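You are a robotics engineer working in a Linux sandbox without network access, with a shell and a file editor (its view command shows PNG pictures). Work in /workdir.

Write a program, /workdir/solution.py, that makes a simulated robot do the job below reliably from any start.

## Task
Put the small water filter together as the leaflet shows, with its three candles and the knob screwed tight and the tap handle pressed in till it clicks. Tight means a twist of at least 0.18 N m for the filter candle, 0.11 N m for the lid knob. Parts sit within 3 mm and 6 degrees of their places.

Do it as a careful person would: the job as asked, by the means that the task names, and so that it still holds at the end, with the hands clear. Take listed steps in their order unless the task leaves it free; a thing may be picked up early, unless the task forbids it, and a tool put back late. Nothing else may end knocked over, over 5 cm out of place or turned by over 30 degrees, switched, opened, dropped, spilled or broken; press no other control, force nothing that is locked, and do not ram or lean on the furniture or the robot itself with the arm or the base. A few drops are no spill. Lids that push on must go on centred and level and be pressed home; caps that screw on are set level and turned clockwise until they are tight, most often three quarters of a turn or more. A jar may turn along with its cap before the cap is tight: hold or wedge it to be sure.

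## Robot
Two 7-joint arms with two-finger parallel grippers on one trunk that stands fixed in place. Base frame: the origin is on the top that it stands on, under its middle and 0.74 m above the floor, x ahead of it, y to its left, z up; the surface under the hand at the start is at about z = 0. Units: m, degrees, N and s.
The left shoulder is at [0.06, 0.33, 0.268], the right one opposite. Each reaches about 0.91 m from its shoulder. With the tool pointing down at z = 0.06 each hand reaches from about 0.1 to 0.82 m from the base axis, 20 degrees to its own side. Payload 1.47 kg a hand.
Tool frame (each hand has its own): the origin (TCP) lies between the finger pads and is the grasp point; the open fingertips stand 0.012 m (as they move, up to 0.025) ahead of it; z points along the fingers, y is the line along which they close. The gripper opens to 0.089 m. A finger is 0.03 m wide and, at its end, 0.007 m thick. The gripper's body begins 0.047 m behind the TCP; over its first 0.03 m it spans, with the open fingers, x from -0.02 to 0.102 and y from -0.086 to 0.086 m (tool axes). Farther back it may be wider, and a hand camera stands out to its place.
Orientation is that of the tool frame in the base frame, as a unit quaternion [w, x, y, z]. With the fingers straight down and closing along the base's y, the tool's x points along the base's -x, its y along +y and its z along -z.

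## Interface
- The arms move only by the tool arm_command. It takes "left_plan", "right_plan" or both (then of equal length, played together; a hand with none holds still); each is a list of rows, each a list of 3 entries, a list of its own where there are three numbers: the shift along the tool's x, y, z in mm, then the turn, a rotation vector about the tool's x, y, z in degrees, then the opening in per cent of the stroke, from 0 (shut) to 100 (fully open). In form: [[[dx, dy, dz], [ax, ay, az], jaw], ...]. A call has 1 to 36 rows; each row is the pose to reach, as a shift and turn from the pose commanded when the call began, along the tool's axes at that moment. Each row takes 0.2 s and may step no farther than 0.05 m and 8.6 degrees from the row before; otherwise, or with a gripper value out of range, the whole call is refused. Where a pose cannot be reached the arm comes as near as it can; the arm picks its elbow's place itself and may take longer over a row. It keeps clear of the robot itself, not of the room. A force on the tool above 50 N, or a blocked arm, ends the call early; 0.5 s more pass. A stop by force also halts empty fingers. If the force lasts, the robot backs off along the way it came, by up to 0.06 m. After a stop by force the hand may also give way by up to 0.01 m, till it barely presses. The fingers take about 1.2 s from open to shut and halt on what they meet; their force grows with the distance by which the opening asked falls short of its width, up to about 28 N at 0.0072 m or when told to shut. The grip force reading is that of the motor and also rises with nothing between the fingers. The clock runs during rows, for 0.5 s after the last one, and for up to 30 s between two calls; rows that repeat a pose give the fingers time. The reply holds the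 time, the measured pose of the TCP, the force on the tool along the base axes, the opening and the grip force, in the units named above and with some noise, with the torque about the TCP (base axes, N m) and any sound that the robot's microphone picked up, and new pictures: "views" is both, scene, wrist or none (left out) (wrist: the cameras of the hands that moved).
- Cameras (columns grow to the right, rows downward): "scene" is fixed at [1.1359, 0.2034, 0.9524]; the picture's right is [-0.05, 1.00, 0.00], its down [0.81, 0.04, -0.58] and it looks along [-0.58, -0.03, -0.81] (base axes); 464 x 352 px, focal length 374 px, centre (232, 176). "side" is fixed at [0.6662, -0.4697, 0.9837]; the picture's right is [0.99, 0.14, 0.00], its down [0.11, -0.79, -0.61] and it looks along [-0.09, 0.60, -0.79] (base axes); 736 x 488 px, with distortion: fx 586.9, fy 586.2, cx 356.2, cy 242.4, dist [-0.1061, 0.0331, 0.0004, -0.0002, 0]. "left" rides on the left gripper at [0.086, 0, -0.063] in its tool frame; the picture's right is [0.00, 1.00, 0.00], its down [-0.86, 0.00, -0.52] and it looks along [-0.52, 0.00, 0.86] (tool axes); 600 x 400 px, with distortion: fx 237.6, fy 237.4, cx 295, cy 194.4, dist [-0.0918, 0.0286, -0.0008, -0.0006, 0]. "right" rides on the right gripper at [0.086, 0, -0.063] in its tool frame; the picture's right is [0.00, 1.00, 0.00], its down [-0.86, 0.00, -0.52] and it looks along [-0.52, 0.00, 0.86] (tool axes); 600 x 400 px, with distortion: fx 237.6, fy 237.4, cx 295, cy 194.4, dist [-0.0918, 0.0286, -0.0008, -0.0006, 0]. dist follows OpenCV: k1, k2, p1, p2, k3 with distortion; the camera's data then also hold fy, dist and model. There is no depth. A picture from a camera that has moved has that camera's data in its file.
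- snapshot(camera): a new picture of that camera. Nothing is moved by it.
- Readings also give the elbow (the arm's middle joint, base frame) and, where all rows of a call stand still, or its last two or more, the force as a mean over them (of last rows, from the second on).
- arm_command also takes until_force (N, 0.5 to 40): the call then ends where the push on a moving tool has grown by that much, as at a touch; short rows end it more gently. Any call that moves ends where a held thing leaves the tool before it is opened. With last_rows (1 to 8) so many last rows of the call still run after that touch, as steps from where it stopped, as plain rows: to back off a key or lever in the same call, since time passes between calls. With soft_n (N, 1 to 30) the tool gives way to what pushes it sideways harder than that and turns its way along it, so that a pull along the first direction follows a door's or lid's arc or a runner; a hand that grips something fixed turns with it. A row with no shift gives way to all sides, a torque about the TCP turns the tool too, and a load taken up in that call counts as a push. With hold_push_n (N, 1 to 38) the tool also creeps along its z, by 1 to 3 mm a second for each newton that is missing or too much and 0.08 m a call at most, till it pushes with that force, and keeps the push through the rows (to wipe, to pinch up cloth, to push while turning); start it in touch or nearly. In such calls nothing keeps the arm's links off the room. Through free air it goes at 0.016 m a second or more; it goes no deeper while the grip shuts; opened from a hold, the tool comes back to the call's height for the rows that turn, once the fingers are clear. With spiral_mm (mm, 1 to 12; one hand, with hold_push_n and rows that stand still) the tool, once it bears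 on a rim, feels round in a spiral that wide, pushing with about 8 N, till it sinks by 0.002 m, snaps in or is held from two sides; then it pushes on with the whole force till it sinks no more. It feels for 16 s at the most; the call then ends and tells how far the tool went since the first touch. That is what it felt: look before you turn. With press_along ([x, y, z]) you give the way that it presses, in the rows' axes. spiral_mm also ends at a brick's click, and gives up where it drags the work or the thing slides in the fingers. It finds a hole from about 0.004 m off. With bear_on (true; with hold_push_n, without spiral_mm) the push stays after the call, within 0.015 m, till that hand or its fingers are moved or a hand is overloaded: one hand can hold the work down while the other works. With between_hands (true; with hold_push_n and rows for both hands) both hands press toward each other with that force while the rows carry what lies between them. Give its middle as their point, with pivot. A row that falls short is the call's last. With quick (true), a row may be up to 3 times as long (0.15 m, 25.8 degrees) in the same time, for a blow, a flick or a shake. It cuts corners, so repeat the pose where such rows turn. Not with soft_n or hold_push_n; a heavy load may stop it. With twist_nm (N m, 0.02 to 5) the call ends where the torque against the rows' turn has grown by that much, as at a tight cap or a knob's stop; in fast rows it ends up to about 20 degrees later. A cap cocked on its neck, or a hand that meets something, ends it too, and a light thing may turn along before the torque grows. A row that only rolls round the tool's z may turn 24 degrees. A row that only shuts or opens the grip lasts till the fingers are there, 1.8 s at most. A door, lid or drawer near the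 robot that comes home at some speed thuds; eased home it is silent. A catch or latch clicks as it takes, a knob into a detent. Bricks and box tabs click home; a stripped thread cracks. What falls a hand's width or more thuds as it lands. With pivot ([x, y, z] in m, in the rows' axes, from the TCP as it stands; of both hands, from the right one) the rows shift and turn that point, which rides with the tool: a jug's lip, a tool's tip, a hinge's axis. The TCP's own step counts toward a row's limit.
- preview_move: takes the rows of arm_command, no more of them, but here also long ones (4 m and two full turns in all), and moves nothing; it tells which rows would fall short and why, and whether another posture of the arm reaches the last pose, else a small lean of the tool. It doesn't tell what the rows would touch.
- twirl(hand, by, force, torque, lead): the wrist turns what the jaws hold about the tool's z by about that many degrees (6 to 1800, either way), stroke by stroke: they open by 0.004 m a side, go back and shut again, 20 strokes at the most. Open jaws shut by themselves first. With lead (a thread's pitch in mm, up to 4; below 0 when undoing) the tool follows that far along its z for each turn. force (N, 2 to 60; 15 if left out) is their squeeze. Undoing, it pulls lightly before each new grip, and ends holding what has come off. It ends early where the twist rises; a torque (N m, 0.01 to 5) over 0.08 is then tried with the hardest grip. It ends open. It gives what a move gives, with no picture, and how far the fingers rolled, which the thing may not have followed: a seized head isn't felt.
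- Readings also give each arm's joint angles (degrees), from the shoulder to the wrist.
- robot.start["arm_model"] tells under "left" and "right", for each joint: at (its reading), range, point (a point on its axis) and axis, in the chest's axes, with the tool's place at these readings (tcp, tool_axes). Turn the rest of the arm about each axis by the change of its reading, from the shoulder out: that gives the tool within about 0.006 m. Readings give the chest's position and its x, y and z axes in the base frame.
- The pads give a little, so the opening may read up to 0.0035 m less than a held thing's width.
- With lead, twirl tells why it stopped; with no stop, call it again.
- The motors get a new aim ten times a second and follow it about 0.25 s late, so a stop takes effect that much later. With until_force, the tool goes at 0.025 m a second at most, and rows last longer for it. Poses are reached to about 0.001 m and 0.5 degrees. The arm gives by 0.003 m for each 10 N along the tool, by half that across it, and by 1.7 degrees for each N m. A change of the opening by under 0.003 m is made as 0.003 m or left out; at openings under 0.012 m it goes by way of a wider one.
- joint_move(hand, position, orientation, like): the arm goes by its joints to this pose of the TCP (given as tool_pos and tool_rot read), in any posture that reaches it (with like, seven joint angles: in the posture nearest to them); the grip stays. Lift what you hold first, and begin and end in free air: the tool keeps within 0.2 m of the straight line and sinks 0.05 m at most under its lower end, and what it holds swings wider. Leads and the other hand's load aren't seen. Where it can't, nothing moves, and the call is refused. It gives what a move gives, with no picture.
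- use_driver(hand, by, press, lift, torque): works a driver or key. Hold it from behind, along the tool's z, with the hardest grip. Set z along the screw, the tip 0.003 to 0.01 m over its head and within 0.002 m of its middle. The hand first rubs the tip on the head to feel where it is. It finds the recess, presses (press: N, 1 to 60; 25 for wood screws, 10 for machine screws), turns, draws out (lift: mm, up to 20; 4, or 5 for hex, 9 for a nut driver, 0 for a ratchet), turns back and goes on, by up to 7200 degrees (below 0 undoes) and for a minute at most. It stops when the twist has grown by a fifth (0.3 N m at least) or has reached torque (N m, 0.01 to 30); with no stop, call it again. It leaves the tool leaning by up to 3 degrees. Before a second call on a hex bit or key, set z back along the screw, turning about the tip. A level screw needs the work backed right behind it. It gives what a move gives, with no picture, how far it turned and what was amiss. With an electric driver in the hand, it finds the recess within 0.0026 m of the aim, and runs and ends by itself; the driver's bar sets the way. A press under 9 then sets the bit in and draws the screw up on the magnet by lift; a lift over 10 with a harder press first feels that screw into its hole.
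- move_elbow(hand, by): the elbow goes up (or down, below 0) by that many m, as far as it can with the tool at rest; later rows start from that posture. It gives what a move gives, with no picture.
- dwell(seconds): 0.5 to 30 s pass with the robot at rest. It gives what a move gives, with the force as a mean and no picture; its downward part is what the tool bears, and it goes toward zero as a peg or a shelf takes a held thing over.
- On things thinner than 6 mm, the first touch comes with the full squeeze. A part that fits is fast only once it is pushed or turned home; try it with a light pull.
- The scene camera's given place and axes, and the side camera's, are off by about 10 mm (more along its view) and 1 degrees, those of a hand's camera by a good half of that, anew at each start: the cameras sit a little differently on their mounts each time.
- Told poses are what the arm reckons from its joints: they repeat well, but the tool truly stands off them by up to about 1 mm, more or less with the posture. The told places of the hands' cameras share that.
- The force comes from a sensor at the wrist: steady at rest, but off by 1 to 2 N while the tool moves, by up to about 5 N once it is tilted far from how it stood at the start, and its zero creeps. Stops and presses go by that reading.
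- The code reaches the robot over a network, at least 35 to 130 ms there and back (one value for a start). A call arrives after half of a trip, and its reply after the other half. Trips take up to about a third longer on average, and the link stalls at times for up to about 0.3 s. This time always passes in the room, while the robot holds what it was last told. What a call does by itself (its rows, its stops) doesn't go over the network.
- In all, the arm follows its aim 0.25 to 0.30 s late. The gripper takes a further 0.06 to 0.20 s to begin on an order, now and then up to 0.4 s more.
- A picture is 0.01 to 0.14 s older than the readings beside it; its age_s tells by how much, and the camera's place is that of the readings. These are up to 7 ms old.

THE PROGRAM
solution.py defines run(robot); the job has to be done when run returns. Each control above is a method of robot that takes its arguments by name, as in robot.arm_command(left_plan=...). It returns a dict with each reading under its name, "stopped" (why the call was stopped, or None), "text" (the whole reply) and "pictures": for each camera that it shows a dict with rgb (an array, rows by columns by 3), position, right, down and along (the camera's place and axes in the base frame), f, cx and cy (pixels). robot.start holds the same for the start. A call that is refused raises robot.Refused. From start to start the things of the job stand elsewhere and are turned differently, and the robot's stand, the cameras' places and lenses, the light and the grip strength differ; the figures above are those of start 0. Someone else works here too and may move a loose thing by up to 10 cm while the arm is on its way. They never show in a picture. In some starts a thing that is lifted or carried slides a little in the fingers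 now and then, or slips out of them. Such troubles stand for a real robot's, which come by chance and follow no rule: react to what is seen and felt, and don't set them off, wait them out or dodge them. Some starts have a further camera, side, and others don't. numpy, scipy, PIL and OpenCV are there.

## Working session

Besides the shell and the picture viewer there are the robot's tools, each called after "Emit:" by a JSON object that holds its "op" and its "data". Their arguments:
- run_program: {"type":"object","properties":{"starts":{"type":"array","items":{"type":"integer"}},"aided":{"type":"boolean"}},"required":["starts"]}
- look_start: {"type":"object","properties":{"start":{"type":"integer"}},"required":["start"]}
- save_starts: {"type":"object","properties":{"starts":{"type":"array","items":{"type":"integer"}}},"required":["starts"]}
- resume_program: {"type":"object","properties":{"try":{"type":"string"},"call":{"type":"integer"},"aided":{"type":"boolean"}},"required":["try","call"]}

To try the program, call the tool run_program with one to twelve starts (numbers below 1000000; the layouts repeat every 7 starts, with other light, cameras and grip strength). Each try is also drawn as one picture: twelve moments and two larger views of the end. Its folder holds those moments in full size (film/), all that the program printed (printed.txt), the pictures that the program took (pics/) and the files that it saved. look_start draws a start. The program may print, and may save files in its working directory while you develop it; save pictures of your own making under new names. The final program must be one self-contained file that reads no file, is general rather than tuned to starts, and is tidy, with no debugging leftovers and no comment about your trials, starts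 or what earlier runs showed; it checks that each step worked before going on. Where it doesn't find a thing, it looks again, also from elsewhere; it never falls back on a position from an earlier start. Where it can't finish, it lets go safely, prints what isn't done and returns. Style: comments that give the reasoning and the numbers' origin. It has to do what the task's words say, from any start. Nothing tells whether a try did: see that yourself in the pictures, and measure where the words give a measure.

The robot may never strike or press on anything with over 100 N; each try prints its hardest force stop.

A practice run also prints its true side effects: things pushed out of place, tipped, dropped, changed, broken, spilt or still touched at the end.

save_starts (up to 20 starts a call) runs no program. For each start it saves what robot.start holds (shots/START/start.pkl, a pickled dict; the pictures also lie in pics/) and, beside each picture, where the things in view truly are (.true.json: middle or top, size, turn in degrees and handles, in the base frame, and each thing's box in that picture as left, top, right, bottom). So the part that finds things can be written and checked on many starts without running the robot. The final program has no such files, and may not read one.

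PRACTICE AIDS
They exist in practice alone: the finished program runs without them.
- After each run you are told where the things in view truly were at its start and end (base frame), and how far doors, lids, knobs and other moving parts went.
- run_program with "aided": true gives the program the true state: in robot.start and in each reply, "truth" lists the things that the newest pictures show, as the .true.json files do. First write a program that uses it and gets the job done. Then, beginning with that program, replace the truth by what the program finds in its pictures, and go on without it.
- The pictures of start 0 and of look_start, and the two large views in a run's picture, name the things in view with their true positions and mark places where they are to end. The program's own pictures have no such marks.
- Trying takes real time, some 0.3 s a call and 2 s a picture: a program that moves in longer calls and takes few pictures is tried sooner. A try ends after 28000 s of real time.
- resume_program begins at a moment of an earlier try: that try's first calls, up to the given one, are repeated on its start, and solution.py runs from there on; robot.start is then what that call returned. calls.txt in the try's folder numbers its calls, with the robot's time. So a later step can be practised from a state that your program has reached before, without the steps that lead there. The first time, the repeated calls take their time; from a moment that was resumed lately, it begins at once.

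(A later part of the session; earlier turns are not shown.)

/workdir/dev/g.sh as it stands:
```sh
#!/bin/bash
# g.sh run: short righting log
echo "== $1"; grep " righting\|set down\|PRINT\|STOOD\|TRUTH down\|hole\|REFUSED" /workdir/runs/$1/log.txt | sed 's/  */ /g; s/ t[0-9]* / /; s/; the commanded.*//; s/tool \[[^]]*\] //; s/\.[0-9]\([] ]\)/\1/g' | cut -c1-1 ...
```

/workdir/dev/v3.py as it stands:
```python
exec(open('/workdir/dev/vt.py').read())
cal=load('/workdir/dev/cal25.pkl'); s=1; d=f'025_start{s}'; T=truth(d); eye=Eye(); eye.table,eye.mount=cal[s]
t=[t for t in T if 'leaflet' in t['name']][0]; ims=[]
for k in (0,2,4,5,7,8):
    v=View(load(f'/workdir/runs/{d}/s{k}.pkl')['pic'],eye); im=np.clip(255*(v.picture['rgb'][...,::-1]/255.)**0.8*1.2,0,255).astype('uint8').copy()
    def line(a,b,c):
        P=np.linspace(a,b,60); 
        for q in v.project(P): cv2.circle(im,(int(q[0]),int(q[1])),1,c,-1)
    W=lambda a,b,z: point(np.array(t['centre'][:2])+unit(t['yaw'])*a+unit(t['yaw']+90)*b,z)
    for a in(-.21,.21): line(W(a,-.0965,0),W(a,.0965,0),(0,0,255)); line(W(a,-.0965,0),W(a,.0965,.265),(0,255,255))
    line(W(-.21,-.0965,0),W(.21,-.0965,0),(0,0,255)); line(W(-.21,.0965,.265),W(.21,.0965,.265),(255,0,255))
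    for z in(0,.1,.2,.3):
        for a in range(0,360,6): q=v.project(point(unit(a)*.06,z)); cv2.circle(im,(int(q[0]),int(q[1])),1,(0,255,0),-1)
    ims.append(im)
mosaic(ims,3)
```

```bash
cd /workdir; sed -n 290,550p src/d_bench.py
```

```text
        for kind in strays:
            part = find_stray(survey, kind, self.vacant(kind))
            if part is None and (self.top.kind, kind) in ((PLATE, SEAL), (LID, KNOB)):      # it may lie beside its stud
                part = identify(survey, kind, [other for other in self.built if other.kind is kind],
                                self.top.pose[Z] + LEVELS[1], cells_within(self.top.xy, TANK.radius))
            if part is None:
                missing.append(kind)
            else:
                self.loose.append(part)
        LOG("found", [(p.kind.name, np.round(p.xy * 1000).tolist(), round(getattr(p, "tilt", -1))) for p in self.loose], [k.name for k in missing])
        return missing

    def look_round(self):
        self.find_things(Survey([View(picture, self.eye) for picture in self.survey_pictures()]))

    # --- Picking up ---

    def tried(self, pos, rot):
        """How often a grasp like this one has been blocked."""
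        return sum(norm(pos - other) < 0.02 and (rot * axes).sum() > 2.9 for other, axes in self.blocked)

    def plan_grasp(self, part):
        """The room round the best grasp, its tool pose and its grip.

        Leaning the hand keeps the elbow high far out, and keeps the gripper's body off a tall neighbour."""
        kind, options = part.kind, [(-1.0, -1.0, None, None, None)]
        walled = kind in (GASKET, CHAMBER)
        for rank, grip in enumerate(kind.grips):
            for yaw, lean, side in itertools.product(part.pose[YAW] + np.array(grip.yaws), (0, 12, -12), (-90, 90) if walled else (0,)):
                rot = tool_axes(yaw, lean)
                xy = part.xy + walled * (kind.radius - grip.width / 2) * unit(yaw + side)
                tip = max(part.pose[Z] + grip.tip, 1.2 * MM + 0.015 * math.sin(math.radians(abs(lean))))
                pos = point(xy, tip) - fingertip(grip.width) * rot[:, 2]
                posture = self.arm.posture(pos, rot)
                if posture.possible and abs(posture.roll) < 150:
                    room = self.clearance(pos, rot, grip.opening, self.beneath(part)) - 0.008 * self.tried(pos, rot)
                    lookout = self.lookout(point(part.xy, part.top), kind.radius, rot, grip.opening)
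                    options.append((min(room, 0.015) + 3 * min(room - 0.003, 0) + 0.2 * min(posture.spare, 0.06) - 0.011 * rank
                                    - 0.006 * (lean != 0) - 0.02 * lookout[2] - 1e-5 * abs(posture.roll), room, pos, rot, grip))
        return max(options, key=lambda option: option[0])[1:]

    def beneath(self, part):
        """The part, and what it lies on or in."""
        return [other for other in self.loose + self.built if other is part
                or other.kind.radius > 0.06 and norm(other.xy - part.xy) < other.kind.radius]

    def forget(self, part, why):
        """The part is not as it was thought to be; the next look round will search for it anew."""
        if not self.on_filter(part):
            self.loose.remove(part)
        raise Trouble(why)

    def close_on(self, part, pos, grip, play):
        """The last stretch, by feel, and the grip."""
        arm, name = self.arm, part.kind.name
        arm.settle()
        if arm.move(pos, until_force=4):
            if norm(arm.pos - pos) > 3 * MM:
                self.blocked.append((pos, arm.rot))
                self.forget(part, f"the fingers met something beside the {name}")
            arm.move(arm.pos + MM * UP)
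        # A seal squashes under the full grip and would then not go over its stud.
        arm.grip(grip.width - 1.5 * MM if part.kind is SEAL else 0.0)
        if not arm.holds(grip.width, play):
            self.forget(part, f"the fingers did not close on the {name} as they should")
        self.loose.remove(part)
        self.held, self.grip = part, grip

    def pick(self, part):
        arm, kind = self.arm, part.kind
        _, _, rot, grip = self.plan_grasp(part)
        view = self.look(point(part.xy, part.top), kind.radius, rot, grip.opening)
        if not self.on_filter(part):
            pose, share = measure([view], kind.outline, part.pose, (X, Y, YAW), 6 * MM, kind.period)
            LOG("pick", kind.name, share, (pose - part.pose)[:2] * 1000, pose)
            if share < 0.55:
                self.forget(part, f"the {kind.name} is no longer where it was seen")
            part.pose = pose
        _, pos, rot, grip = self.plan_grasp(part)
        if pos is None:
            raise Trouble(f"the {kind.name} is out of reach")
        above = point(pos, part.top + 0.035)
        self.go(self.within_reach(point(pos, max(above[2], arm.pos[2])), rot), rot, grip.opening)
        arm.move(above)
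        self.close_on(part, pos, grip, 2.5 * MM)
        self.held_foot, self.held_axes = arm.rot.T @ (part.pose[:3] - arm.pos), arm.rot.T @ pose_axes(part.pose)
        # The fingers have centred what they hold between them.
        self.held_foot[1] = round(self.held_foot[1] / kind.radius) * (kind.radius - grip.width / 2)
        self.load = self.held_foot + (SHAPES[kind].points + SHAPES[kind].middle * UP) @ self.held_axes.T
        SNAP("held")
        self.rise()

    # --- Putting down ---

    def carrying(self, foot, yaw):
        """The tool pose that stands the held part upright with its foot there, turned to that yaw."""
        rot = turn(UP, yaw) @ self.held_axes.T
        return foot - rot @ self.held_foot, rot

    def yaw_for(self, tool_yaw):
        """The held part's yaw when the tool has that yaw."""
        return tool_yaw - bearing(self.held_axes[1, :2]) - 90

    def lower(self, foot, yaw, depth):
        """Bring the held part down by feel into a seat that is `depth` deep.

        A part that has slid down in the fingers seems to stop short; on the seat's rim it would stop higher still."""
        arm = self.arm
        pos, rot = self.carrying(foot, yaw)
        self.go(pos + (depth + 0.012) * UP, rot)
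        arm.settle()
        SNAP("over")
        for n in range(13):
            aim = pos + point((n > 0) * (1.2 if n < 7 else 2.4) * MM * unit(60 * n + 30 * (n > 6)), 0)
            if n:
                arm.move(point(aim, arm.pos[2] + 0.003))
            touched = arm.move(aim - 0.005 * UP, until_force=4)
            LOG("touch", touched, (arm.pos - pos) * 1000)
            if not touched:
                raise Trouble(f"the {self.held.kind.name} met no seat")
            if arm.pos[2] - pos[2] > 2.5 * MM:
                arm.sink(5)
                LOG("pushed", (arm.pos - pos) * 1000, arm.force, arm.moment)
                arm.ease()
            if arm.pos[2] - pos[2] < depth - 2.5 * MM:
                return
        raise Trouble(f"the {self.held.kind.name} does not go into its seat")

    def let_go(self, opening=None):
        """Open, and note where the part was left."""
        arm, kind = self.arm, self.held.kind
        part = Part(kind, [*(arm.pos + arm.rot @ self.held_foot), bearing((arm.rot @ self.held_axes)[:, 0]), 0, 0])
        self.held = None
        arm.grip(opening or self.grip.opening)
        return part

    def free_spots(self):
        """The roomiest places on the table that are easy to reach, and their room."""
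        room = ndimage.distance_transform_edt(self.tabletop) * CELL
        for x, y, radius, top in [post for part in self.loose + self.built for post in part.posts] + [(*self.tap, 0.02, 0.08)]:
            room = np.minimum(room, np.linalg.norm(GRID - (x, y), axis=-1) - radius - 0.15 * top)
        reach = np.linalg.norm(GRID - self.arm.shoulder, axis=-1)
        room = np.minimum(room, 0.12) - 0.05 * abs(reach - 0.5)
        room[(reach < 0.33) | (reach > 0.66) | (GRID[..., 0] < 0.25) | (GRID[..., 1] < -0.15)] = 0
        for _ in range(12):
            value, xy = peak(room)
            room[cells_within(xy, 0.05)] = 0
            yield value, xy

    def set_down(self, rot, sequels=()):
        """Put the held part on the table, with the tool leaning as in rot but at any yaw.

        sequels: grasps, as (shift of the TCP, axes, opening), one of which is to have room there afterwards."""
        arm, opening, radius = self.arm, self.grip.opening, self.held.kind.radius
        z, options = max(-(self.load @ rot[2]).min(), lowest(rot, self.grip.width)), []
        for (room, xy), yaw in itertools.product(self.free_spots(), range(0, 360, 20)):
            spin = turn(UP, yaw)
            pos = point(xy - (spin @ rot)[:2] @ self.load.mean(0), z)
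            margin = self.margin(pos, spin @ rot, opening)
            if room > radius and margin > 0.003:
                after = max((self.margin(pos + spin @ shift, spin @ axes, gap) for shift, axes, gap in sequels), default=1.0)
                strain = abs(arm.posture(pos, spin @ rot).angles[4:] - (0, 60, 0)).sum()
                options.append((min(margin, 0.025) + np.clip(after, -0.05, 0.03) + 0.15 * room - 3e-5 * strain, pos, spin @ rot, margin, after))
        if not options:
            raise Trouble("there is no room on the table")
        _, pos, rot, margin, after = max(options, key=lambda option: option[0])
        LOG("set down", pos * 1000, round(margin * 1000), round(after * 1000), arm.posture(pos, rot).angles)
        self.go(pos + 0.025 * UP, rot)
        arm.settle()
        SNAP("down")
        arm.move(pos - 0.005 * UP, until_force=3)
        LOG("put", (arm.pos - pos) * 1000, arm.read("joint angles"))
        part = Lying(self.held.kind, arm.pos + arm.rot @ self.load.mean(0), 0, 0)
        self.let_go()
        self.loose.append(part)
        self.rise()
        return part

    def free_hand(self):
        """Leave the hand empty and high up. A part still held is set down on the table."""
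        arm = self.arm
        arm.call("dwell", seconds=0.5)
        arm.goal = (arm.pos, tool_axes(arm.yaw) if abs(arm.rot[2, 2]) > 0.995 else arm.rot)
        if self.held is not None and arm.holds(self.grip.width, 4 * MM):
            self.rise()
            self.set_down(arm.goal[1])
        elif self.held is None and arm.read("grasp_force") > 1.5:
            arm.grip(min(STROKE, arm.opening + 0.01))
        self.held = None
        self.rise()

    # --- Standing up what has fallen ---

    def inspect(self, part):
        """Look at a stray part aslant from all round. If it stands upright, it is an ordinary part again."""
        kind, middle = part.kind, point(part.xy, part.top)
        views = [self.look(middle, max(0.055, kind.height), tool_axes(self.arm.outward(part.xy) + side), aside=0.085)
                 for side in (-135, -45, 45, 135)]
        views = [view for view in views if view.shows(view.project(part.middle + part.shape.points @ part.axes.T)).mean() > 0.9]
        like, found = find_lie(views, kind, part.xy) if len(views) > 1 else (0, None)
        if like < 0.35:
            self.forget(part, f"the {kind.name} is not where it seemed to be")
        if kind is KNOB and abs(found.tilt - 90) > 70:      # its silhouettes are alike either way up, but its hole shows
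            hole, ring = (np.mean([view.sample("light", view.project(point(found.xy, found.top) + circle(radius, 0, None).points))
                                   for view in views]) for radius in (1.5, 11))
            LOG("hole", float(hole / ring))
            found = Lying(kind, found.middle, 0, 180 * (hole < 0.7 * ring))
        if found.tilt < (4 if kind.radius > 0.06 else 15):
            level = min(LEVELS, key=lambda level: abs(level - found.middle[2] + found.shape.middle))
            found = Part(kind, [*found.xy, level, found.heading + 90, 0, 0])
        self.loose[self.loose.index(part)] = found
        return found

    def plan_righting(self, part):
        """The best grasp that has room, and the grasps that would right the part if they had room."""
        grasps, beneath = list(righting_grasps(part)), self.beneath(part)

        def worth(grasp):
            margin = self.margin(grasp.pos, grasp.rot, grasp.grip.opening, beneath) - 0.008 * self.tried(grasp.pos, grasp.rot)
            return min(margin, 0.008) + 4 * min(margin - 0.002, 0) - grasp.cost

        best = max(grasps, key=worth)
        if worth(best) < -0.12:
            self.forget(part, f"the {part.kind.name} lies where it cannot be taken")
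        return best, sorted((grasp for grasp in grasps if grasp.then is not None), key=lambda grasp: grasp.cost)[:8]

    def make_ready(self, part):
        """Stand a part up if it has fallen, and move it into the open if it is hemmed in or far out."""
        arm = self.arm
        for _ in range(6):
            if isinstance(part, Lying):
                part = self.inspect(part)
            if isinstance(part, Part) and (self.on_filter(part) or self.plan_grasp(part)[0] > 0):
                return part
            grasp, sequels = self.plan_righting(part)
            lying, pos, rot, grip = grasp.lying, grasp.pos, grasp.rot, grasp.grip
            LOG("righting", pos * 1000, "lean", round(math.degrees(math.acos(-rot[2, 2]))), grasp.then is not None and round(math.degrees(math.acos(-grasp.then[2, 2]))), arm.posture(pos, rot).angles, round(self.margin(pos, rot, grip.opening, self.beneath(part)) * 1000), round(grip.width * 1000))
            above = pos - 0.045 * rot[:, 2] if part.kind is CHAMBER else point(pos, max(pos[2], part.top) + 0.035)
            while self.clearance(above, rot, grip.opening, [part]) < 0.008:
                above = above + 0.01 * UP
            self.go(above, rot, grip.opening)
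            self.close_on(part, pos, grip, 5 * MM)
            LOG("took", arm.opening * 1000, arm.read("joint angles"))
            self.held_foot, self.held_axes = arm.rot.T @ (lying.foot - arm.pos), arm.rot.T @ lying.axes
            self.load = (lying.middle - arm.pos + lying.shape.points @ lying.axes.T) @ arm.rot
            self.rise()
            if grasp.then is None:
                part = self.set_down(rot, [(other.pos - pos, other.rot, other.grip.opening) for other in sequels])
            else:
                part = self.set_down(grasp.then)
        self.forget(part, f"the {part.kind.name} does not stand up")

    def fetch(self, kind):
        """Pick up such a part: an upright one if there is one, the nearest to the tank first."""
        parts = [part for part in self.loose if part.kind is kind]
        if not parts:
            raise Trouble(f"no {kind.name} is in sight")
        part = min(parts, key=lambda part: (isinstance(part, Lying), norm(part.xy - self.tank.xy)))
        self.pick(self.make_ready(part))
```

```bash
cd /workdir; cat src/e_job.py
```

```text
# ---------------------------------------------------------------------------------------------
# The job, in the leaflet's order. Each part is placed, then fastened or checked.
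# ---------------------------------------------------------------------------------------------

# The height of each part's foot in the finished filter.
SEAT = {HANDLE: 0.046, CARTRIDGE: 0.024, PLATE: 0.127, SEAL: 0.139, CANDLE: 0.147, GASKET: 0.139,
        CHAMBER: 0.148, STRAINER: 0.243, LID: 0.259, KNOB: 0.290}
STUD_TOP = 0.157
PITCH = 1.75 * MM
PARKED = point((0.30, -0.45), 0.35)


class Thread:
    """start: the foot's height where the thread takes. tip, width: where the fingers turn the part.
    torque: what it is tightened to."""

    def __init__(self, start, tip, width, torque):
        self.start, self.tip, self.width, self.torque = start * MM, tip * MM, width * MM, torque


THREADS = {CANDLE: Thread(152, 74, 24.2, 0.30), KNOB: Thread(294.5, 6.5, 33.5, 0.24)}


class Job(Bench):
    def __init__(self, robot):
        super().__init__(robot)
        self.placed = None      # the part that is on the filter but not yet fastened or checked
        self.turned = 0.0       # how far it has been screwed on

    def parts(self, kind):
        return [part for part in self.built if part.kind is kind]

    def install(self, opening=None, z=None):
        self.placed = self.let_go(opening)
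        self.placed.pose[Z] = z or SEAT[self.placed.kind]
        self.built.append(self.placed)

    def take_off(self, part, why):
        """The part lies badly on the filter: it counts as loose again, to be picked up from there."""
        self.built.remove(part)
        self.loose.append(part)
        self.placed = None
        raise Trouble(f"the {part.kind.name} {why}")

    def check(self, name, views, outline, pose, free, slack=4 * MM, period=None, least=0.5):
        found, share = measure(views, outline, pose, free, slack, period)
        LOG("check", name, round(share, 2), (found - pose)[:3] * 1000, found[3:])
        if share < least:
            raise Trouble(f"the {name} is not seen where it should be")
        return found

    def check_seated(self, part):
        """Measure a wide round part from two sides: it must lie level, at its height, over the one below."""
        kind, below = part.kind, [other for other in self.built[:-1] if other.kind.radius > 0.06][-1]
        views = self.look_twice(point(part.xy, part.top), kind.radius)
        part.pose = self.check(kind.name, views, kind.outline, part.pose, (X, Y, Z, YAW, TILT_X, TILT_Y), least=0.4)
        LOG("seated", (part.xy - below.xy) * 1000, (part.pose[Z] - SEAT[kind]) * 1000)
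        if part.pose[Z] - SEAT[kind] > 2.5 * MM or norm(part.pose[TILT_X:]) > 2:
            self.take_off(part, "is not down in its seat")
        part.pose[[Z, TILT_X, TILT_Y]] = SEAT[kind], 0, 0

    def start(self):
        self.helper.to_height(max(0.38, self.helper.pos[2]))
        self.helper.travel(PARKED, tool_axes(-30))
        self.arm.to_height(max(0.35, self.arm.pos[2]))
        self.get_bearings()

    # --- The tap handle ---

    def measure_tank(self):
        tank = self.tank
        views = [self.look(point(tank.xy, tank.top), TANK.radius, tool_axes(tank.pose[YAW] + side)) for side in (-60, 60)]
        outline = TANK.outline + [HANDLE_IN_TAP if self.parts(HANDLE) else TAP]
        tank.pose = self.check("tank", views, outline, tank.pose, (X, Y, YAW), 6 * MM)

    def place_handle(self):
        self.measure_tank()
        along = self.tank.pose[YAW]
        view = self.look(point(self.tap, 0.062), 0.012, tool_axes(along))
        bore = self.check("tap", [view], [TAP], self.tank.pose, (X, Y))[:2] + self.tap - self.tank.xy
        self.fetch(HANDLE)
        self.sounds.clear()
        # It slides in freely until a millimetre short of home.
        yaw = min(along + np.array([90, 270]), key=lambda yaw: abs(wrap(yaw - self.yaw_for(self.arm.outward(bore)))))
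        self.lower(point(bore, SEAT[HANDLE] + MM), yaw, 0.015)
        self.install(self.grip.width + 0.007)
        self.arm.to_height(0.2)

    def click_handle(self, handle):
        """The tank tips over at about 12 N on the tap, so the left hand holds its far rim down."""
        arm, helper, along = self.arm, self.helper, self.tank.pose[YAW]
        rim = self.tank.xy - 0.0705 * unit(along)
        yaw = min(along + np.array([120, 180, 240]), key=lambda yaw: abs(wrap(yaw - arm.outward(rim))))
        self.go(point(rim, self.tank.top + fingertip(0) + 0.012), tool_axes(yaw), 0.0)
        if not arm.to_height(self.tank.top + fingertip(0) - 0.006, until_force=4):
            raise Trouble("the tank's rim was not felt")
        beside = point(handle.xy + 0.1 * unit(along), 0.3)
        try:
            helper.travel(beside, tool_axes(along))
            helper.move(point(handle.xy, handle.top + 0.1), jaw=0.0)
            helper.to_height(handle.top + fingertip(0) + 0.02)
            helper.settle()
            if not helper.to_height(handle.top + fingertip(0) - 0.006, until_force=4):
                raise Trouble("the tap handle was not felt")
            arm.bear(14)    # only now, because a stop at a touch slackens both arms
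            arm.bear(18)
            for force in (8, 14, 20, 25, 30, 34, 38, 41, 43):
                helper.bear(force)
                LOG("press", helper.pos * 1000, helper.force, arm.read("tool_pos"), arm.force, self.sounds)
                if any(word in sound for sound in self.sounds for word in ("snap", "click")):
                    break
            else:
                raise Trouble("the tap handle did not click")
        finally:
            helper.ease()
            helper.move(point(helper.pos, 0.2))
            helper.move(beside)
            helper.travel(PARKED, tool_axes(-30))
            arm.ease()
            arm.to_height(0.2)

    # --- The cartridge and the plate ---

    def place_cartridge(self):
        self.measure_tank()
        self.fetch(CARTRIDGE)
        self.lower(point(self.tank.xy, SEAT[CARTRIDGE]), self.yaw_for(self.tank.pose[YAW]), 0.011)
        self.install(0.03)
        self.arm.to_height(0.2)

    def check_cartridge(self, part):
        """Its socket is 3.5 mm too wide, so it does not centre itself. Only its stem shows well."""
        views = self.look_twice(point(part.xy, self.tank.top), TANK.radius)
        self.tank.pose = self.check("tank", views, TANK.outline, self.tank.pose, (X, Y))
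        part.pose = self.check("cartridge", views, [STEM], part.pose, (X, Y, Z), least=0.4)
        LOG("seated", (part.xy - self.tank.xy) * 1000, (part.pose[Z] - SEAT[CARTRIDGE]) * 1000)
        if part.pose[Z] - SEAT[CARTRIDGE] > 3 * MM or norm(part.xy - self.tank.xy) > 2.3 * MM:
            self.take_off(part, "is not in the middle of its socket")
        part.pose[Z] = SEAT[CARTRIDGE]

    def place_plate(self):
        self.measure_tank()
        self.fetch(PLATE)
        # One stud lies opposite the tap. Each candle will drag the plate about a degree clockwise.
        wanted = self.yaw_for(self.tank.pose[YAW])
        self.lower(point(self.tank.xy, SEAT[PLATE]), wanted + wrap(self.tank.pose[YAW] + 182 - wanted, 120), 0.008)
        self.install()

    # --- The seals ---

    def find_stud(self, index):
        """Measure the plate again, and one of its studs from straight above. Returns its place and the tool's yaw."""
        plate, = self.parts(PLATE)
        direction = plate.pose[YAW] + 120 * index
        xy = plate.xy + STUD_OUT * MM * unit(direction)
        yaw = self.arm.outward(xy) + np.clip(wrap(direction - self.arm.outward(xy)), -150, 150)
        view = self.look(point(xy, STUD_TOP), 0.035, tool_axes(yaw))
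        plate.pose = self.check("plate", [view], [PLATE.outline[0], PLATE.outline[1 + index]], plate.pose, (X, Y, YAW))
        xy = plate.xy + STUD_OUT * MM * unit(plate.pose[YAW] + 120 * index)
        return self.check("stud", [view], [STUD], [*xy, STUD_TOP, 0, 0, 0], (X, Y), 0)[:2], yaw

    def place_seal(self):
        arm = self.arm
        xy, yaw = self.find_stud(len(self.parts(SEAL)))
        self.fetch(SEAL)
        pos, rot = self.carrying(point(xy, STUD_TOP), self.yaw_for(yaw))
        self.go(pos + 0.012 * UP, rot)
        arm.settle()
        SNAP("over")
        stopped = arm.move(pos - 0.004 * UP, until_force=4)
        LOG("seal", (arm.pos - pos) * 1000, stopped)
        self.install(z=STUD_TOP)
        self.placed.pose[:2] = xy

    def push_seal(self, seal):
        """The fingertips straddle the stud and push the seal down it."""
        arm, gap = self.arm, 0.016
        home = SEAT[SEAL] + SEAL.height + fingertip(gap)
        self.go(point(seal.xy, STUD_TOP + 0.045), tool_axes(arm.yaw))
        arm.grip(gap)
        arm.settle()
        arm.to_height(home - 0.005, until_force=6)
        LOG("seal touched", (arm.pos - point(seal.xy, home)) * 1000)
        for _ in range(14):
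            before = arm.pos[2]
            arm.bear(min(36, arm.force[2] + 9))
            LOG("seal pushed", (arm.pos - point(seal.xy, home)) * 1000, arm.force)
            if arm.force[2] > 18 and arm.pos[2] < home + 1.5 * MM and before - arm.pos[2] < 1.5 * MM:
                break
        arm.ease()
        short = arm.pos[2] - home
        arm.grip(gap + 0.006)
        arm.to_height(0.22)
        seal.pose[Z] = SEAT[SEAL] + max(0.0, short)
        view = self.look(point(seal.xy, STUD_TOP), 0.035, tool_axes(arm.yaw))
        red = view.sample("red", view.project(point(seal.xy, seal.top) + circle(11, 0, None).points)).mean()
        LOG("seal seen", float(red), short * 1000)
        if red < 0.6:
            self.built.remove(seal)
            self.placed = None
            raise Trouble("the seal is not on its stud")
        if short > 2 * MM:
            self.take_off(seal, "did not go down its stud")

    # --- The candles and the knob ---

    def start_thread(self, xy, depth):
        """Set the held part on its stud and give it a sixth of a turn, so that it stays there."""
        arm, thread = self.arm, THREADS[self.held.kind]
        self.lower(point(xy, thread.start), self.yaw_for(arm.outward(xy) + 30), depth)
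        try:
            arm.bear(6)
            arm.roll(60, 6, arm.pos + arm.rot @ self.held_foot)
            LOG("started", arm.pos * 1000, arm.force, arm.moment)
            arm.ease()
        finally:
            self.install(self.grip.width + 0.008, thread.start)
            self.turned = 60

    def place_candle(self):
        xy, _ = self.find_stud(len(self.parts(CANDLE)))
        self.fetch(CANDLE)
        self.start_thread(xy, 0.005)

    def place_knob(self):
        self.fetch(KNOB)
        self.start_thread(self.parts(LID)[0].xy, 0.009)

    def screw(self, part):
        """Turn it home stroke by stroke. The hand presses down meanwhile, and so holds what lies
        below by friction: 25 N hold well over 0.5 N m."""
        arm, kind, thread = self.arm, part.kind, THREADS[part.kind]
        wide, outward = thread.width + 0.013, arm.outward(part.xy)
        view = self.look(point(part.xy, part.top), kind.radius, tool_axes(outward + 130))
        part.pose = self.check(kind.name, [view], kind.outline[-1:], part.pose, (X, Y, YAW), period=kind.period)
        while self.turned < 1600:
            # The fingers come down on the flats of the candle's hexagon.
            yaw = outward + 130 + wrap(part.pose[YAW] + 30 - outward - 130, 60)
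            pos = point(part.xy, thread.start - PITCH * self.turned / 360 + thread.tip + fingertip(thread.width))
            if arm.pos[2] > pos[2] + 0.01:
                self.go(pos + 0.03 * UP, tool_axes(yaw), wide)
            else:
                arm.roll(wrap(arm.yaw - outward) - (yaw - outward), 22)
            if arm.move(pos, tool_axes(yaw), until_force=4):
                raise Trouble(f"the fingers met the {kind.name}'s top")
            arm.grip(0.0)
            LOG("regrip", self.turned, arm.opening, arm.pos * 1000, arm.force, arm.moment)
            try:
                tight = self.stroke(thread)
            finally:
                self.turned += (yaw - arm.yaw + 10) % 360 - 10
                part.pose[YAW] = arm.yaw - 30
                arm.ease()
                arm.grip(wide)
            if tight:
                LOG("tight", self.turned)
                part.pose[Z] = SEAT[kind]
                return self.check_screwed(part)
        raise Trouble(f"the {kind.name} does not get tight")

    def stroke(self, thread):
        """Both threads seat after three turns. Fast rows would run into the seat and kick the plate round."""
        arm = self.arm
        if not arm.holds(thread.width):
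            raise Trouble("the fingers did not close on the part to be turned")
        slack = arm.moment[2]
        arm.bear(14)
        if self.turned < 960:
            seated = arm.roll(min(240, 1020 - self.turned), 16, twist_nm=0.12)
        else:
            arm.bear(17)
            seated = arm.roll(90, 2.5, twist_nm=0.08) or arm.roll(90, 2.5, twist_nm=0.08)
        LOG("stroke", seated, arm.pos * 1000, arm.force, arm.moment)
        if not seated:
            return False
        for force in (15, 24, 26):
            arm.bear(force)
        for _ in range(min(20, int(arm.roll_left / 2))):
            arm.roll(2, 2)
            LOG("tighten", arm.yaw, arm.force, arm.moment)
            if arm.moment[2] - slack > thread.torque:
                return True
        return False

    def check_screwed(self, part):
        """A cocked thread gets tight too, but with the part standing high: feel its top."""
        arm, top = self.arm, part.top + fingertip(0)
        arm.move(point(part.xy, top + 0.012))
        arm.grip(0.0)
        arm.to_height(top - 0.004, until_force=4)
        LOG("top", (arm.pos[2] - top) * 1000)
        high = arm.pos[2] - top
        arm.to_height(top + 0.03)
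        if abs(high) > 2.5 * MM:
            raise Trouble(f"the {part.kind.name} is tight but not at its height")

    def square_plate(self):
        """Measure how far the candles have dragged the plate round, and turn it back by one of them."""
        arm, (plate,), (handle,), candles = self.arm, self.parts(PLATE), self.parts(HANDLE), self.parts(CANDLE)
        view = self.look(point(handle.xy, handle.top), HANDLE.radius, tool_axes(self.tank.pose[YAW]))
        handle.pose = self.check("tap handle", [view], HANDLE.outline, handle.pose, (X, Y, YAW), 6 * MM)
        for _ in range(4):
            views = self.look_twice(point(plate.xy, candles[0].top), 0.05)
            for candle in candles:
                candle.pose = self.check("candle", views, CANDLE.outline[-1:], candle.pose, (X, Y, YAW), 6 * MM, 60)
            plate.pose[:2] = np.mean([candle.xy for candle in candles], axis=0)
            self.tank.pose[:2], self.tank.pose[YAW] = plate.xy, bearing(handle.xy - plate.xy)
            off = np.mean([wrap(bearing(candle.xy - plate.xy) - self.tank.pose[YAW] - 180, 120) for candle in candles])
            plate.pose[YAW] += wrap(self.tank.pose[YAW] + 180 + off - plate.pose[YAW], 120)
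            LOG("plate off", off)
            if abs(off) < 3:
                return
            candle, thread = candles[0], THREADS[CANDLE]
            yaw = arm.outward(candle.xy) + wrap(candle.pose[YAW] + 30 - arm.outward(candle.xy), 60)
            pos = point(candle.xy, SEAT[CANDLE] + thread.tip + fingertip(thread.width))
            self.go(pos + 0.03 * UP, tool_axes(yaw), thread.width + 0.013)
            arm.settle()
            arm.move(pos, until_force=4)
            arm.grip(0.0)
            arm.roll(off, 1, point(plate.xy, pos[2]))
            arm.grip(thread.width + 0.013)
        raise Trouble("the plate does not turn back to its place")

    # --- The gasket, the chamber, the strainer and the lid ---

    def place_gasket(self):
        """The fingers go down between two candles until the gripper's body is just over their tops."""
        arm, (plate,) = self.arm, self.parts(PLATE)
        views = self.look_twice(point(plate.xy, STUD_TOP + 0.02), PLATE.radius)
        plate.pose = self.check("plate", views, PLATE.outline[:1], plate.pose, (X, Y))
        self.fetch(GASKET)
        side = 90 * np.sign(self.held_foot[1])
        yaw = min((plate.pose[YAW] + 60 + 120 * k - side for k in range(3)),
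                  key=lambda yaw: abs(wrap(yaw - arm.outward(plate.xy))))
        pos, rot = self.carrying(point(plate.xy, STUD_TOP), self.yaw_for(yaw))
        self.go(pos + 0.015 * UP, rot)
        arm.settle()
        SNAP("over")
        arm.move(pos - 0.01 * UP, until_force=3)
        LOG("gasket", (arm.pos - pos) * 1000)
        self.install(0.018)

    def check_gasket(self, gasket):
        plate, = self.parts(PLATE)
        views = self.look_twice(point(plate.xy, STUD_TOP + 0.02), PLATE.radius)
        plate.pose = self.check("plate", views, PLATE.outline[:1], plate.pose, (X, Y))
        # Should it have caught on the plate's rim, the chamber will push it down, and is measured in its turn.
        black = np.max([view.sample("black", view.project(point(plate.xy, 0) + circle(63, z, None).points))
                        for view in views for z in (148, 157, 165)], axis=0)
        LOG("gasket seen", float(black.mean()))
        if black.mean() < 0.6:
            raise Trouble("the gasket is not seen round the candles")

    def place_on(self, kind, below, depth):
        self.fetch(kind)
        self.lower(point(self.parts(below)[0].xy, SEAT[kind]), self.yaw_for(self.tank.pose[YAW] + 60), depth)
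        self.install()

    # --- The whole ---

    def steps(self):
        def fitting(place, finish):
            def step():
                if self.placed is None:
                    place()
                finish(self.placed)
                self.placed = None
            return step

        return [("the first look round", self.start),
                ("the tap handle", fitting(self.place_handle, self.click_handle)),
                ("the cartridge", fitting(self.place_cartridge, self.check_cartridge)),
                ("the candle plate", fitting(self.place_plate, self.check_seated)),
                *[(f"seal {k}", fitting(self.place_seal, self.push_seal)) for k in (1, 2, 3)],
                *[(f"candle {k}", fitting(self.place_candle, self.screw)) for k in (1, 2, 3)],
                ("the plate's turn", self.square_plate),
                ("the gasket", fitting(self.place_gasket, self.check_gasket)),
                ("the chamber", fitting(lambda: self.place_on(CHAMBER, PLATE, 0.009), self.check_seated)),
                ("the strainer", fitting(lambda: self.place_on(STRAINER, CHAMBER, 0.02), self.check_seated)),
                ("the lid", fitting(lambda: self.place_on(LID, STRAINER, 0.009), self.check_seated)),
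                ("the knob", fitting(self.place_knob, self.screw))]

    def recover(self):
        SNAP("trouble")
        self.free_hand()
        if self.tank is not None:
            self.look_round()


def run(robot):
    job = Job(robot)
    first = RESUME(job)
    steps = job.steps()
    for number, (name, step) in enumerate(steps):
        if number < first:
            continue
        MARK(job, number, name)
        for attempt in range(6):
            try:
                if attempt:
                    job.recover()
                step()
                break
            except (Trouble, robot.Refused) as trouble:
                print(f"{name}: {trouble}")
        else:
            print("Not done:", ", ".join(name for name, _ in steps[number:]))
            break
    try:
        job.free_hand()
    except (Trouble, robot.Refused) as trouble:
        print(f"clearing the hands: {trouble}")
    SNAP("end")
```

```bash
cd /workdir; ls runs | tail -12; for s in 1 3 4 5; do dev/g.sh 033_start$s; done
```

```text
031_start14
031_start16
031_start17
031_start18
032_start1
032_start3
032_start4
032_start5
033_start1
033_start3
033_start4
033_start5
== 033_start1
#206 righting [562 66 30] lean 30 False [28 61 0. 54 -2 93 -4] 13 38
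#217 set down [447 240 32] 39 1000 [ 0 16 0. 133 36 49 39. ]
#225 TRUTH down handle off [-0 -0 1] tilt 110 yaw -24
#248 righting [445. 234 26] lean 0 False [ 13 10. 0. 144 -0. 25 80] 36 38
#257 set down [ 472 -104 28] 40 1000 [46 39 0. 95 0. 45 -6]
#263 TRUTH down handle off [-0. 0 1] tilt 110 yaw -143
#285 righting [ 472 -104 26] lean 0 False [46 39 0. 95 -0. 44 -7] 37 38
#294 set down [ 471 -103 28] 39 1000 [46 39. 0. 96 -0. 44 -7]
#300 TRUTH down handle off [-0 0 2. ] tilt 110 yaw -143
#322 righting [ 471 -104 26] lean 0 False [46 39 0. 95 -0. 44 -6] 37 38
#331 set down [ 472 -103 30] 42 1000 [46 38 0. 95 -0. 45 -6]
#336 TRUTH down handle off [0 0 2] tilt 110 yaw -143
#358 righting [ 472 -104 26] lean 0 False [46 39 0. 95 -0. 44 -6] 37 38
#367 set down [ 472 -104 28] 40 1000 [46 39 0. 95 -0. 45 -6]
#374 TRUTH down handle off [-0 0 1] tilt 110 yaw -143
#396 righting [ 471 -104 26] lean 0 False [46 39 0. 95 0. 44 -6] 37 38
#405 set down [534 -81 28] 27 -1 [ 40 44 0. 86 0. 49. -72]
#412 TRUTH down handle off [-0 1. 1] tilt 110 yaw 157
#415 PRINT handle the handle does not stand up
#467 righting [535 -80 26] lean 0 False [ 40 44 0. 86 0. 48 106] 21 38
#474 set down [538 -82 29] 24 1 [40 45 0. 85 0. 49 86]
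#481 TRUTH down handle off [0 1 1] tilt 110 yaw 137
#503 righting [538 -82 26] lean 0 False [40 45 0. 85 -0. 49 88. ] 26 38
#510 set down [ 486 -123. 30] 41 1000 [46 43 0. 88 -0. 48 -6. ]
#516 TRUTH down handle off [-0 0 2] tilt 110 yaw 37
#538 righting [ 486 -122 26] lean 0 False [46 43 0. 88 -0. 47 -5] 37 38
#547 set down [538 -83 28] 27 -2 [40 45 0. 85 -0. 49 88]
#554 TRUTH down handle off [-0 0 2] tilt 110 yaw 138
#576 righting [538 -82 26] lean 0 False [40 45 0. 85 -0. 49 89] 28 38
#583 set down [538. -82 29. ] 28 -4 [40 45 0. 85 -0. 49 90. ]
#590 TRUTH down handle off [0 0 2] tilt 110 yaw 139
#612 righting [537 -82 26] lean 0 False [40 45 0. 85 -0. 49 90] 29 38
#619 set down [538 -82 29] 29 -4 [40 45 0. 85 -0. 49 90]
#626 TRUTH down handle off [0 1 2] tilt 110 yaw 139
#648 righting [538 -82 26] lean 0 False [40 45 0. 85 0. 49 90] 28 38
#655 set down [ 486 -123 29] 40 1000 [46 43 0. 88 -0. 48 -3]
#662 TRUTH down handle off [-0 -0 2] tilt 110 yaw 40
#665 PRINT handle the handle does not stand up
#684 STOOD cartridge
#704 STOOD seal
#724 righting [571 169 30] lean 30 60 [17 52 0. 70 0 86 0] 4 39
#734 set down [ 487 -106 40] 7 1000 [ 26 59 0. 70 55 84 -132]
#742 TRUTH down candle off [ 0.48 0.46 -0.22] tilt 1 yaw -114
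#765 PRINT candle the candle is not where it seemed to be
#818 righting [512 -43 30] lean 0 False [ 39 37. 0. 99 -0. 43 -74] 14 39
#827 set down [446 257 32] 27 27 [ 10 8 0. 145. 0. 26 -63]
#834 TRUTH down candle off [-0 0 1. ] tilt 90 yaw 16
#856 righting [444 264 30] lean 38 52 [ -3 10 0. 145 73 39 -143] 26 39
#867 set down [460 239 62] 31 1000 [ 20. 43 0. 88 -11 99 -12]
#875 TRUTH down candle off [1 0 0] tilt 1 yaw -20
#898 STOOD candle
#918 hole 0.9003
#918 righting [351 147 30] lean 30 False [ 21 3 0. 154 64 33 43] -12 33
#925 PRINT knob the fingers met something beside the knob
#978 hole 0.8644
#978 righting [356 148 40] lean 45 False [ 9 13 0. 142. 50 57 29] -16 33
#983 PRINT knob the fingers met something beside the knob
== 033_start3
#204 righting [417 212 29] lean 15 False [ 13 11 0. 139 18 39 -144. ] 0 35
#211 PRINT handle the fingers met something beside the handle
#264 righting [417 213 29] lean 15 False [ 13 11 0. 139 18 40. 35] -5 35
#271 PRINT handle the fingers met something beside the handle
#291 STOOD cartridge
#311 STOOD seal
#331 righting [764 369 30] lean 0 False [-3 63 0. 50 -0. 65 8] 7 39
#341 set down [649 568 32] 48 55 [-22. 45 0. 83 -0. 50 89]
#348 TRUTH down candle off [-0.84 0.57 0.76] tilt 90 yaw -158
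#370 righting [645 576 29] lean 45 45 [ -36 57 0. 69. 45 74 -128] 33 39
#374 PRINT candle stopped in row 3 (left hand): the arm was blocked (forearm on something outside)
#427 righting [646 573 30] lean 30 60 [-31 51. 0. 76 33 62 60] 10 39
#438 set down [583 103 61] 30 1000 [ 3 46 0. 91 59 77 -138]
#446 TRUTH down candle off [0 1. 0] tilt 0 yaw -15
#469 STOOD candle
#489 STOOD candle
#509 hole 0.9247
#509 STOOD knob
== 033_start4
#204 STOOD handle
#224 STOOD cartridge
#244 STOOD seal
#264 righting [684 394 30] lean 30 56 [ 3 53 0. 71 -29 69 124] 3 39
#272 PRINT candle the fingers met something beside the candle
#326 righting [683 400 30] lean 0 False [ -6 44 0. 86 -0. 49 101] 6 39
#333 set down [417 342 32] 29 65 [ -1 3 0. 152 -0. 24 -94]
#340 TRUTH down candle off [0.81 0.29 0.49] tilt 91 yaw 176
#362 righting [417 350 30] lean 38 51 [-20 14 0. 139 43 53 31] 43 39
#370 PRINT candle the fingers met something beside the candle
#391 hole 0.9788
#391 STOOD knob
== 033_start5
#209 righting [451 199 26] lean 0 False [ 18 12 0. 141 0. 26 104] 10 38
#218 set down [544 -95 29] 37 1000 [41 47 0. 80 0. 51 7]
#225 TRUTH down handle off [-0 -0 1] tilt 110 yaw 57
#247 righting [543 -95 26] lean 0 False [41 47 0. 81. -0. 51 9] 33 38
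#257 set down [544 -95. 29] 37 1000 [41 47 0. 80 -0. 51 9]
#264 TRUTH down handle off [-0 0 2] tilt 110 yaw 58
#287 righting [543 -94 26] lean 0 False [41 47 0. 81 -0. 51 10] 33 38
#297 set down [541 -97 29] 36 1000 [41 47 0. 81. -0. 51 -9]
#304 TRUTH down handle off [ 0 -0 1] tilt 110 yaw 39
#327 righting [542. -98. 26] lean 0 False [ 41 47 0. 80 -0. 51 -10] 33 38
#336 set down [544. -94 29. ] 36 1000 [41 47 0. 81. -0. 51 9]
#343 TRUTH down handle off [ 0 -0 2. ] tilt 109 yaw 58
#365 righting [544 -94 26] lean 0 False [41 47 0. 80 -0. 51 11] 33 38
#374 set down [541 -98. 28] 35 1000 [41 47 0. 80 0. 51 -8]
#381 TRUTH down handle off [-0. 0. 2.] tilt 110 yaw 39
#403 righting [541 -97 26] lean 0 False [41 47 0. 81. -0. 51 -9] 33 38
#413 set down [604 24. 29] 8 9 [29 43 0. 87 -0. 48 98]
#420 TRUTH down handle off [0 0 2] tilt 110 yaw 159
#423 PRINT handle the handle does not stand up
#475 righting [604 24 26] lean 0 False [29 44. 0. 87 -0. 48 98] 8 38
#482 set down [541 -97 29] 35 1000 [41 47 0. 80 -0. 51 -9. ]
#488 TRUTH down handle off [0 0. 2] tilt 110 yaw 39
#511 righting [541 -98. 26] lean 0 False [41 47 0. 80 -0. 51 -7] 32 38
#520 set down [541 -97 29] 35 1000 [41 47 0. 80 0. 51 -7]
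#527 TRUTH down handle off [-0 -0 1] tilt 110 yaw 40
#550 righting [541 -97 26] lean 0 False [41 47 0. 80 0. 51 -7] 32 38
#559 set down [605. 24 28] 6 11 [29 43 0. 87 0. 48 99]
#565 TRUTH down handle off [ 0 -0 1. ] tilt 109 yaw 160
#587 righting [602 14 26] lean 0 False [30 44 0. 86 0. 48 10] 24 35
#594 set down [535 -86 29] 32 1000 [41 45 0. 85 -0. 49 2. ]
#601 TRUTH down handle off [-0 -0 2] tilt 110 yaw 141
#623 righting [540 -81 26] lean 0 False [40 45 0. 85 0. 49 92] 31 38
#630 set down [542 -97 29] 35 1000 [41 47 0. 80 -0. 51 -6]
#637 TRUTH down handle off [0 0 1] tilt 110 yaw 41
#660 righting [542 -97 26] lean 0 False [41 47 0. 80 -0. 51 -7. ] 32 38
#670 set down [541 -97 30] 35 1000 [41 47 0. 80 -0. 51 -6]
#677 TRUTH down handle off [-0 -0 2] tilt 110 yaw 41
#681 PRINT handle the handle does not stand up
#700 STOOD cartridge
#720 righting [ 479 -167. 29] lean 15 41 [50 40 0. 98 -0 25 3] 13 27
#729 set down [542 -90 32] 32 1000 [ 53 58 0. 66 -41. 74 -54]
#737 TRUTH down seal off [-0.43 -0.14 0.97] tilt 33 yaw 174
#760 STOOD seal
#780 righting [343. 228 30] lean 15 False [ 16 2 0. 151 6 40 16] 32 39
#789 set down [388 239 31] 21 34 [ 17. -0 0. 158 -40 19 -80]
#794 TRUTH down candle off [ 0.69 -0.11 0.51] tilt 90 yaw 135
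#815 righting [396. 247 30] lean 38 51 [ -0 19 0. 130 28 62 22] 27 39
#826 set down [539 177 62] 34 1000 [ -0 37 0. 101 45 75 -141]
#834 TRUTH down candle off [-0.31 0.14 0.12] tilt 1 yaw -20
#857 STOOD candle
#877 hole 1.006
#877 STOOD knob
```

```bash
cd /workdir; cat dev/w5.py dev/w4.py; cat tmp/v3.py; cat tmp/g1.py; nproc; free -g
```

```text
exec(open('/workdir/dev/w4.py').read().split("if __name__")[0])
exec('def eye_of'+open('/workdir/dev/vt.py').read().split('def eye_of')[1])
NAME={'handle':'tap handle','knob':'lid knob','candle':'filter candle','seal':'candle seal','cartridge':'mineral cartridge'}
def cases(runs):
    """(run,n,kind,files,truth) for each inspect"""
    out=[]
    for run in runs:
        fs=sorted(glob.glob(f'/workdir/runs/{run}/0*.pkl')); ns=[int(f.split('/')[-1][:4]) for f in fs]
        L=open(f'/workdir/runs/{run}/log.txt').read().split('\n')
        for a,l in zip(L,L[1:]):
            w=l.split()
            if len(w)>3 and w[2]=='lie' and ' stray ' not in a and w[3] in NAME:
                n=int(w[0][1:]); i=ns.index(n); xy=np.array(l.split('] [')[1].split()[:2],float)/1000
                T=[t for f in fs[i-2:i+1] for t in load(f)['truth'] if t['name']==NAME[w[3]]]
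                if T: out.append((run,n,w[3],fs[i-2:i+1],min(T,key=lambda t:norm(np.array(t['centre'][:2])-xy))))
    return out
def vw(f): d=load(f); return View(d['pic'],eye_of(d))
# offline: look_round + plans on a saved run
import sys,glob,pickle,time
exec(''.join(open(f'/workdir/src/{n}.py').read() for n in ('a_core','b_vision','c_parts','c2_fallen','d_bench','e_job')))
np.set_printoptions(precision=1,suppress=True,linewidth=200)
def LOG(*a): print('  ',*a)
def load(f): return pickle.load(open(f,'rb'))
def job_of(run,k):
    class R: start=load('/workdir/shots/0/start.pkl')
    job=Job(R); s=load(f'/workdir/runs/{run}/state{k:02d}.pk'); K={k.name:k for k in LOOSE+[TANK]}
    vars(job.eye).update(s['eye']); job.leaflet=s['leaflet']; job.tabletop=np.unpackbits(s['tabletop'])[:job.tabletop.size].reshape(job.tabletop.shape)>0
    job.rounds=1; job.loose=[Part(K[n],p) if len(p)==6 else Lying(K[n],*p) for n,p in s['loose']]; job.built=[Part(K[n],p) for n,p in s['built']]; job.tank=job.built[0]
    return job
if __name__=='__main__':
  for run in sys.argv[1:]:
    job=job_of(run,2); t=time.time()
    job.find_things(Survey([View(load(f)['pic'],job.eye) for f in sorted(glob.glob(f'/workdir/runs/{run}/*_02.pkl'))])); print(run,'time',time.time()-t)
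    for p in list(job.loose):
        if isinstance(p,Lying) and p.tilt>15:
            t=time.time()
            try: g,seq=job.plan_righting(p)
            except Trouble as e: print(e); continue
            L=lambda r: round(math.degrees(math.acos(-r[2,2])))*(1 if r[2,0]>0 else -1)
            print(p.kind.name,round(p.tilt),round(p.heading),g.pos*1000,'lean',L(g.rot),g.then is not None and L(g.then),job.arm.posture(g.pos,g.rot).angles,round(job.margin(g.pos,g.rot,g.grip.opening,job.beneath(p))*1000,1),round(g.grip.width*1000),[(L(q.rot),L(q.then)) for q in seq],round(time.time()-t,1))
    print([(round(v*1000),np.round(xy*1000).tolist()) for v,xy in job.free_spots()])
exec(open('/workdir/dev/w5.py').read())
C=pickle.load(open('/workdir/tmp/cases.pk','rb')); K={k.name:k for k in LOOSE}
last=[]
def LOG(*a): last[:]=a
out={}; t0=time.time(); rng=np.random.default_rng(0)
for run,n,k,fs,t in C:
    if k not in ('knob',) or len(out.get((k,round(t['tilt'],-1)),[]))>6: continue
    v,p=find_lie([vw(f) for f in fs],K[k],np.array(t['centre'][:2])+rng.normal(0,.003,2))
    good=[s for tl,s in last[2] if abs(abs(wrap(tl))-t['tilt'])<20]; bad=[s for tl,s in last[2] if abs(abs(wrap(tl))-t['tilt'])>=20]
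    he=wrap(p.heading-t['yaw']+90,180 if t['tilt']>170 or k=='seal' else 360) if t['tilt']>20 else 0
    out.setdefault((k,round(t['tilt'],-1)),[]).append(f"{v:.2f}/{max(good+[0])-max(bad):+.2f}/{p.tilt-t['tilt']:.0f}/{he:.0f}")
print(round(time.time()-t0))
for k,v in out.items(): print(' ',k,' '.join(v))
exec(open('/workdir/dev/w4.py').read().split("if __name__")[0])
for run in sorted(glob.glob('/workdir/runs/0[23]*_start*/state01.pk')):
    run=run.split('/')[-2]
    if run<'028': continue
    try: job=job_of(run,1)
    except Exception as e: print(run,e); continue
    out=[]
    for k in [HANDLE,CARTRIDGE,PLATE,SEAL,SEAL,SEAL,CANDLE,CANDLE,CANDLE,GASKET,CHAMBER,STRAINER,LID,KNOB]:
        p=min([p for p in job.loose if p.kind is k],key=lambda p:norm(p.xy-job.tank.xy))
        room,pos,rot,g=job.plan_grasp(p); job.loose.remove(p)
        lean=round(math.degrees(math.asin(rot[:,2]@point(unit(bearing(rot[:,1])+90),0))))
        out.append(f"{k.name[:4]}{round(room*1000)}"+(f"/L{lean}" if lean else '')+('/faces' if g is not k.grips[0] else ''))
    print(run,' '.join(out))
2
               total        used        free      shared  buff/cache   available
Mem:               3           0           3           0           0           3
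Swap:              0           0           0
```

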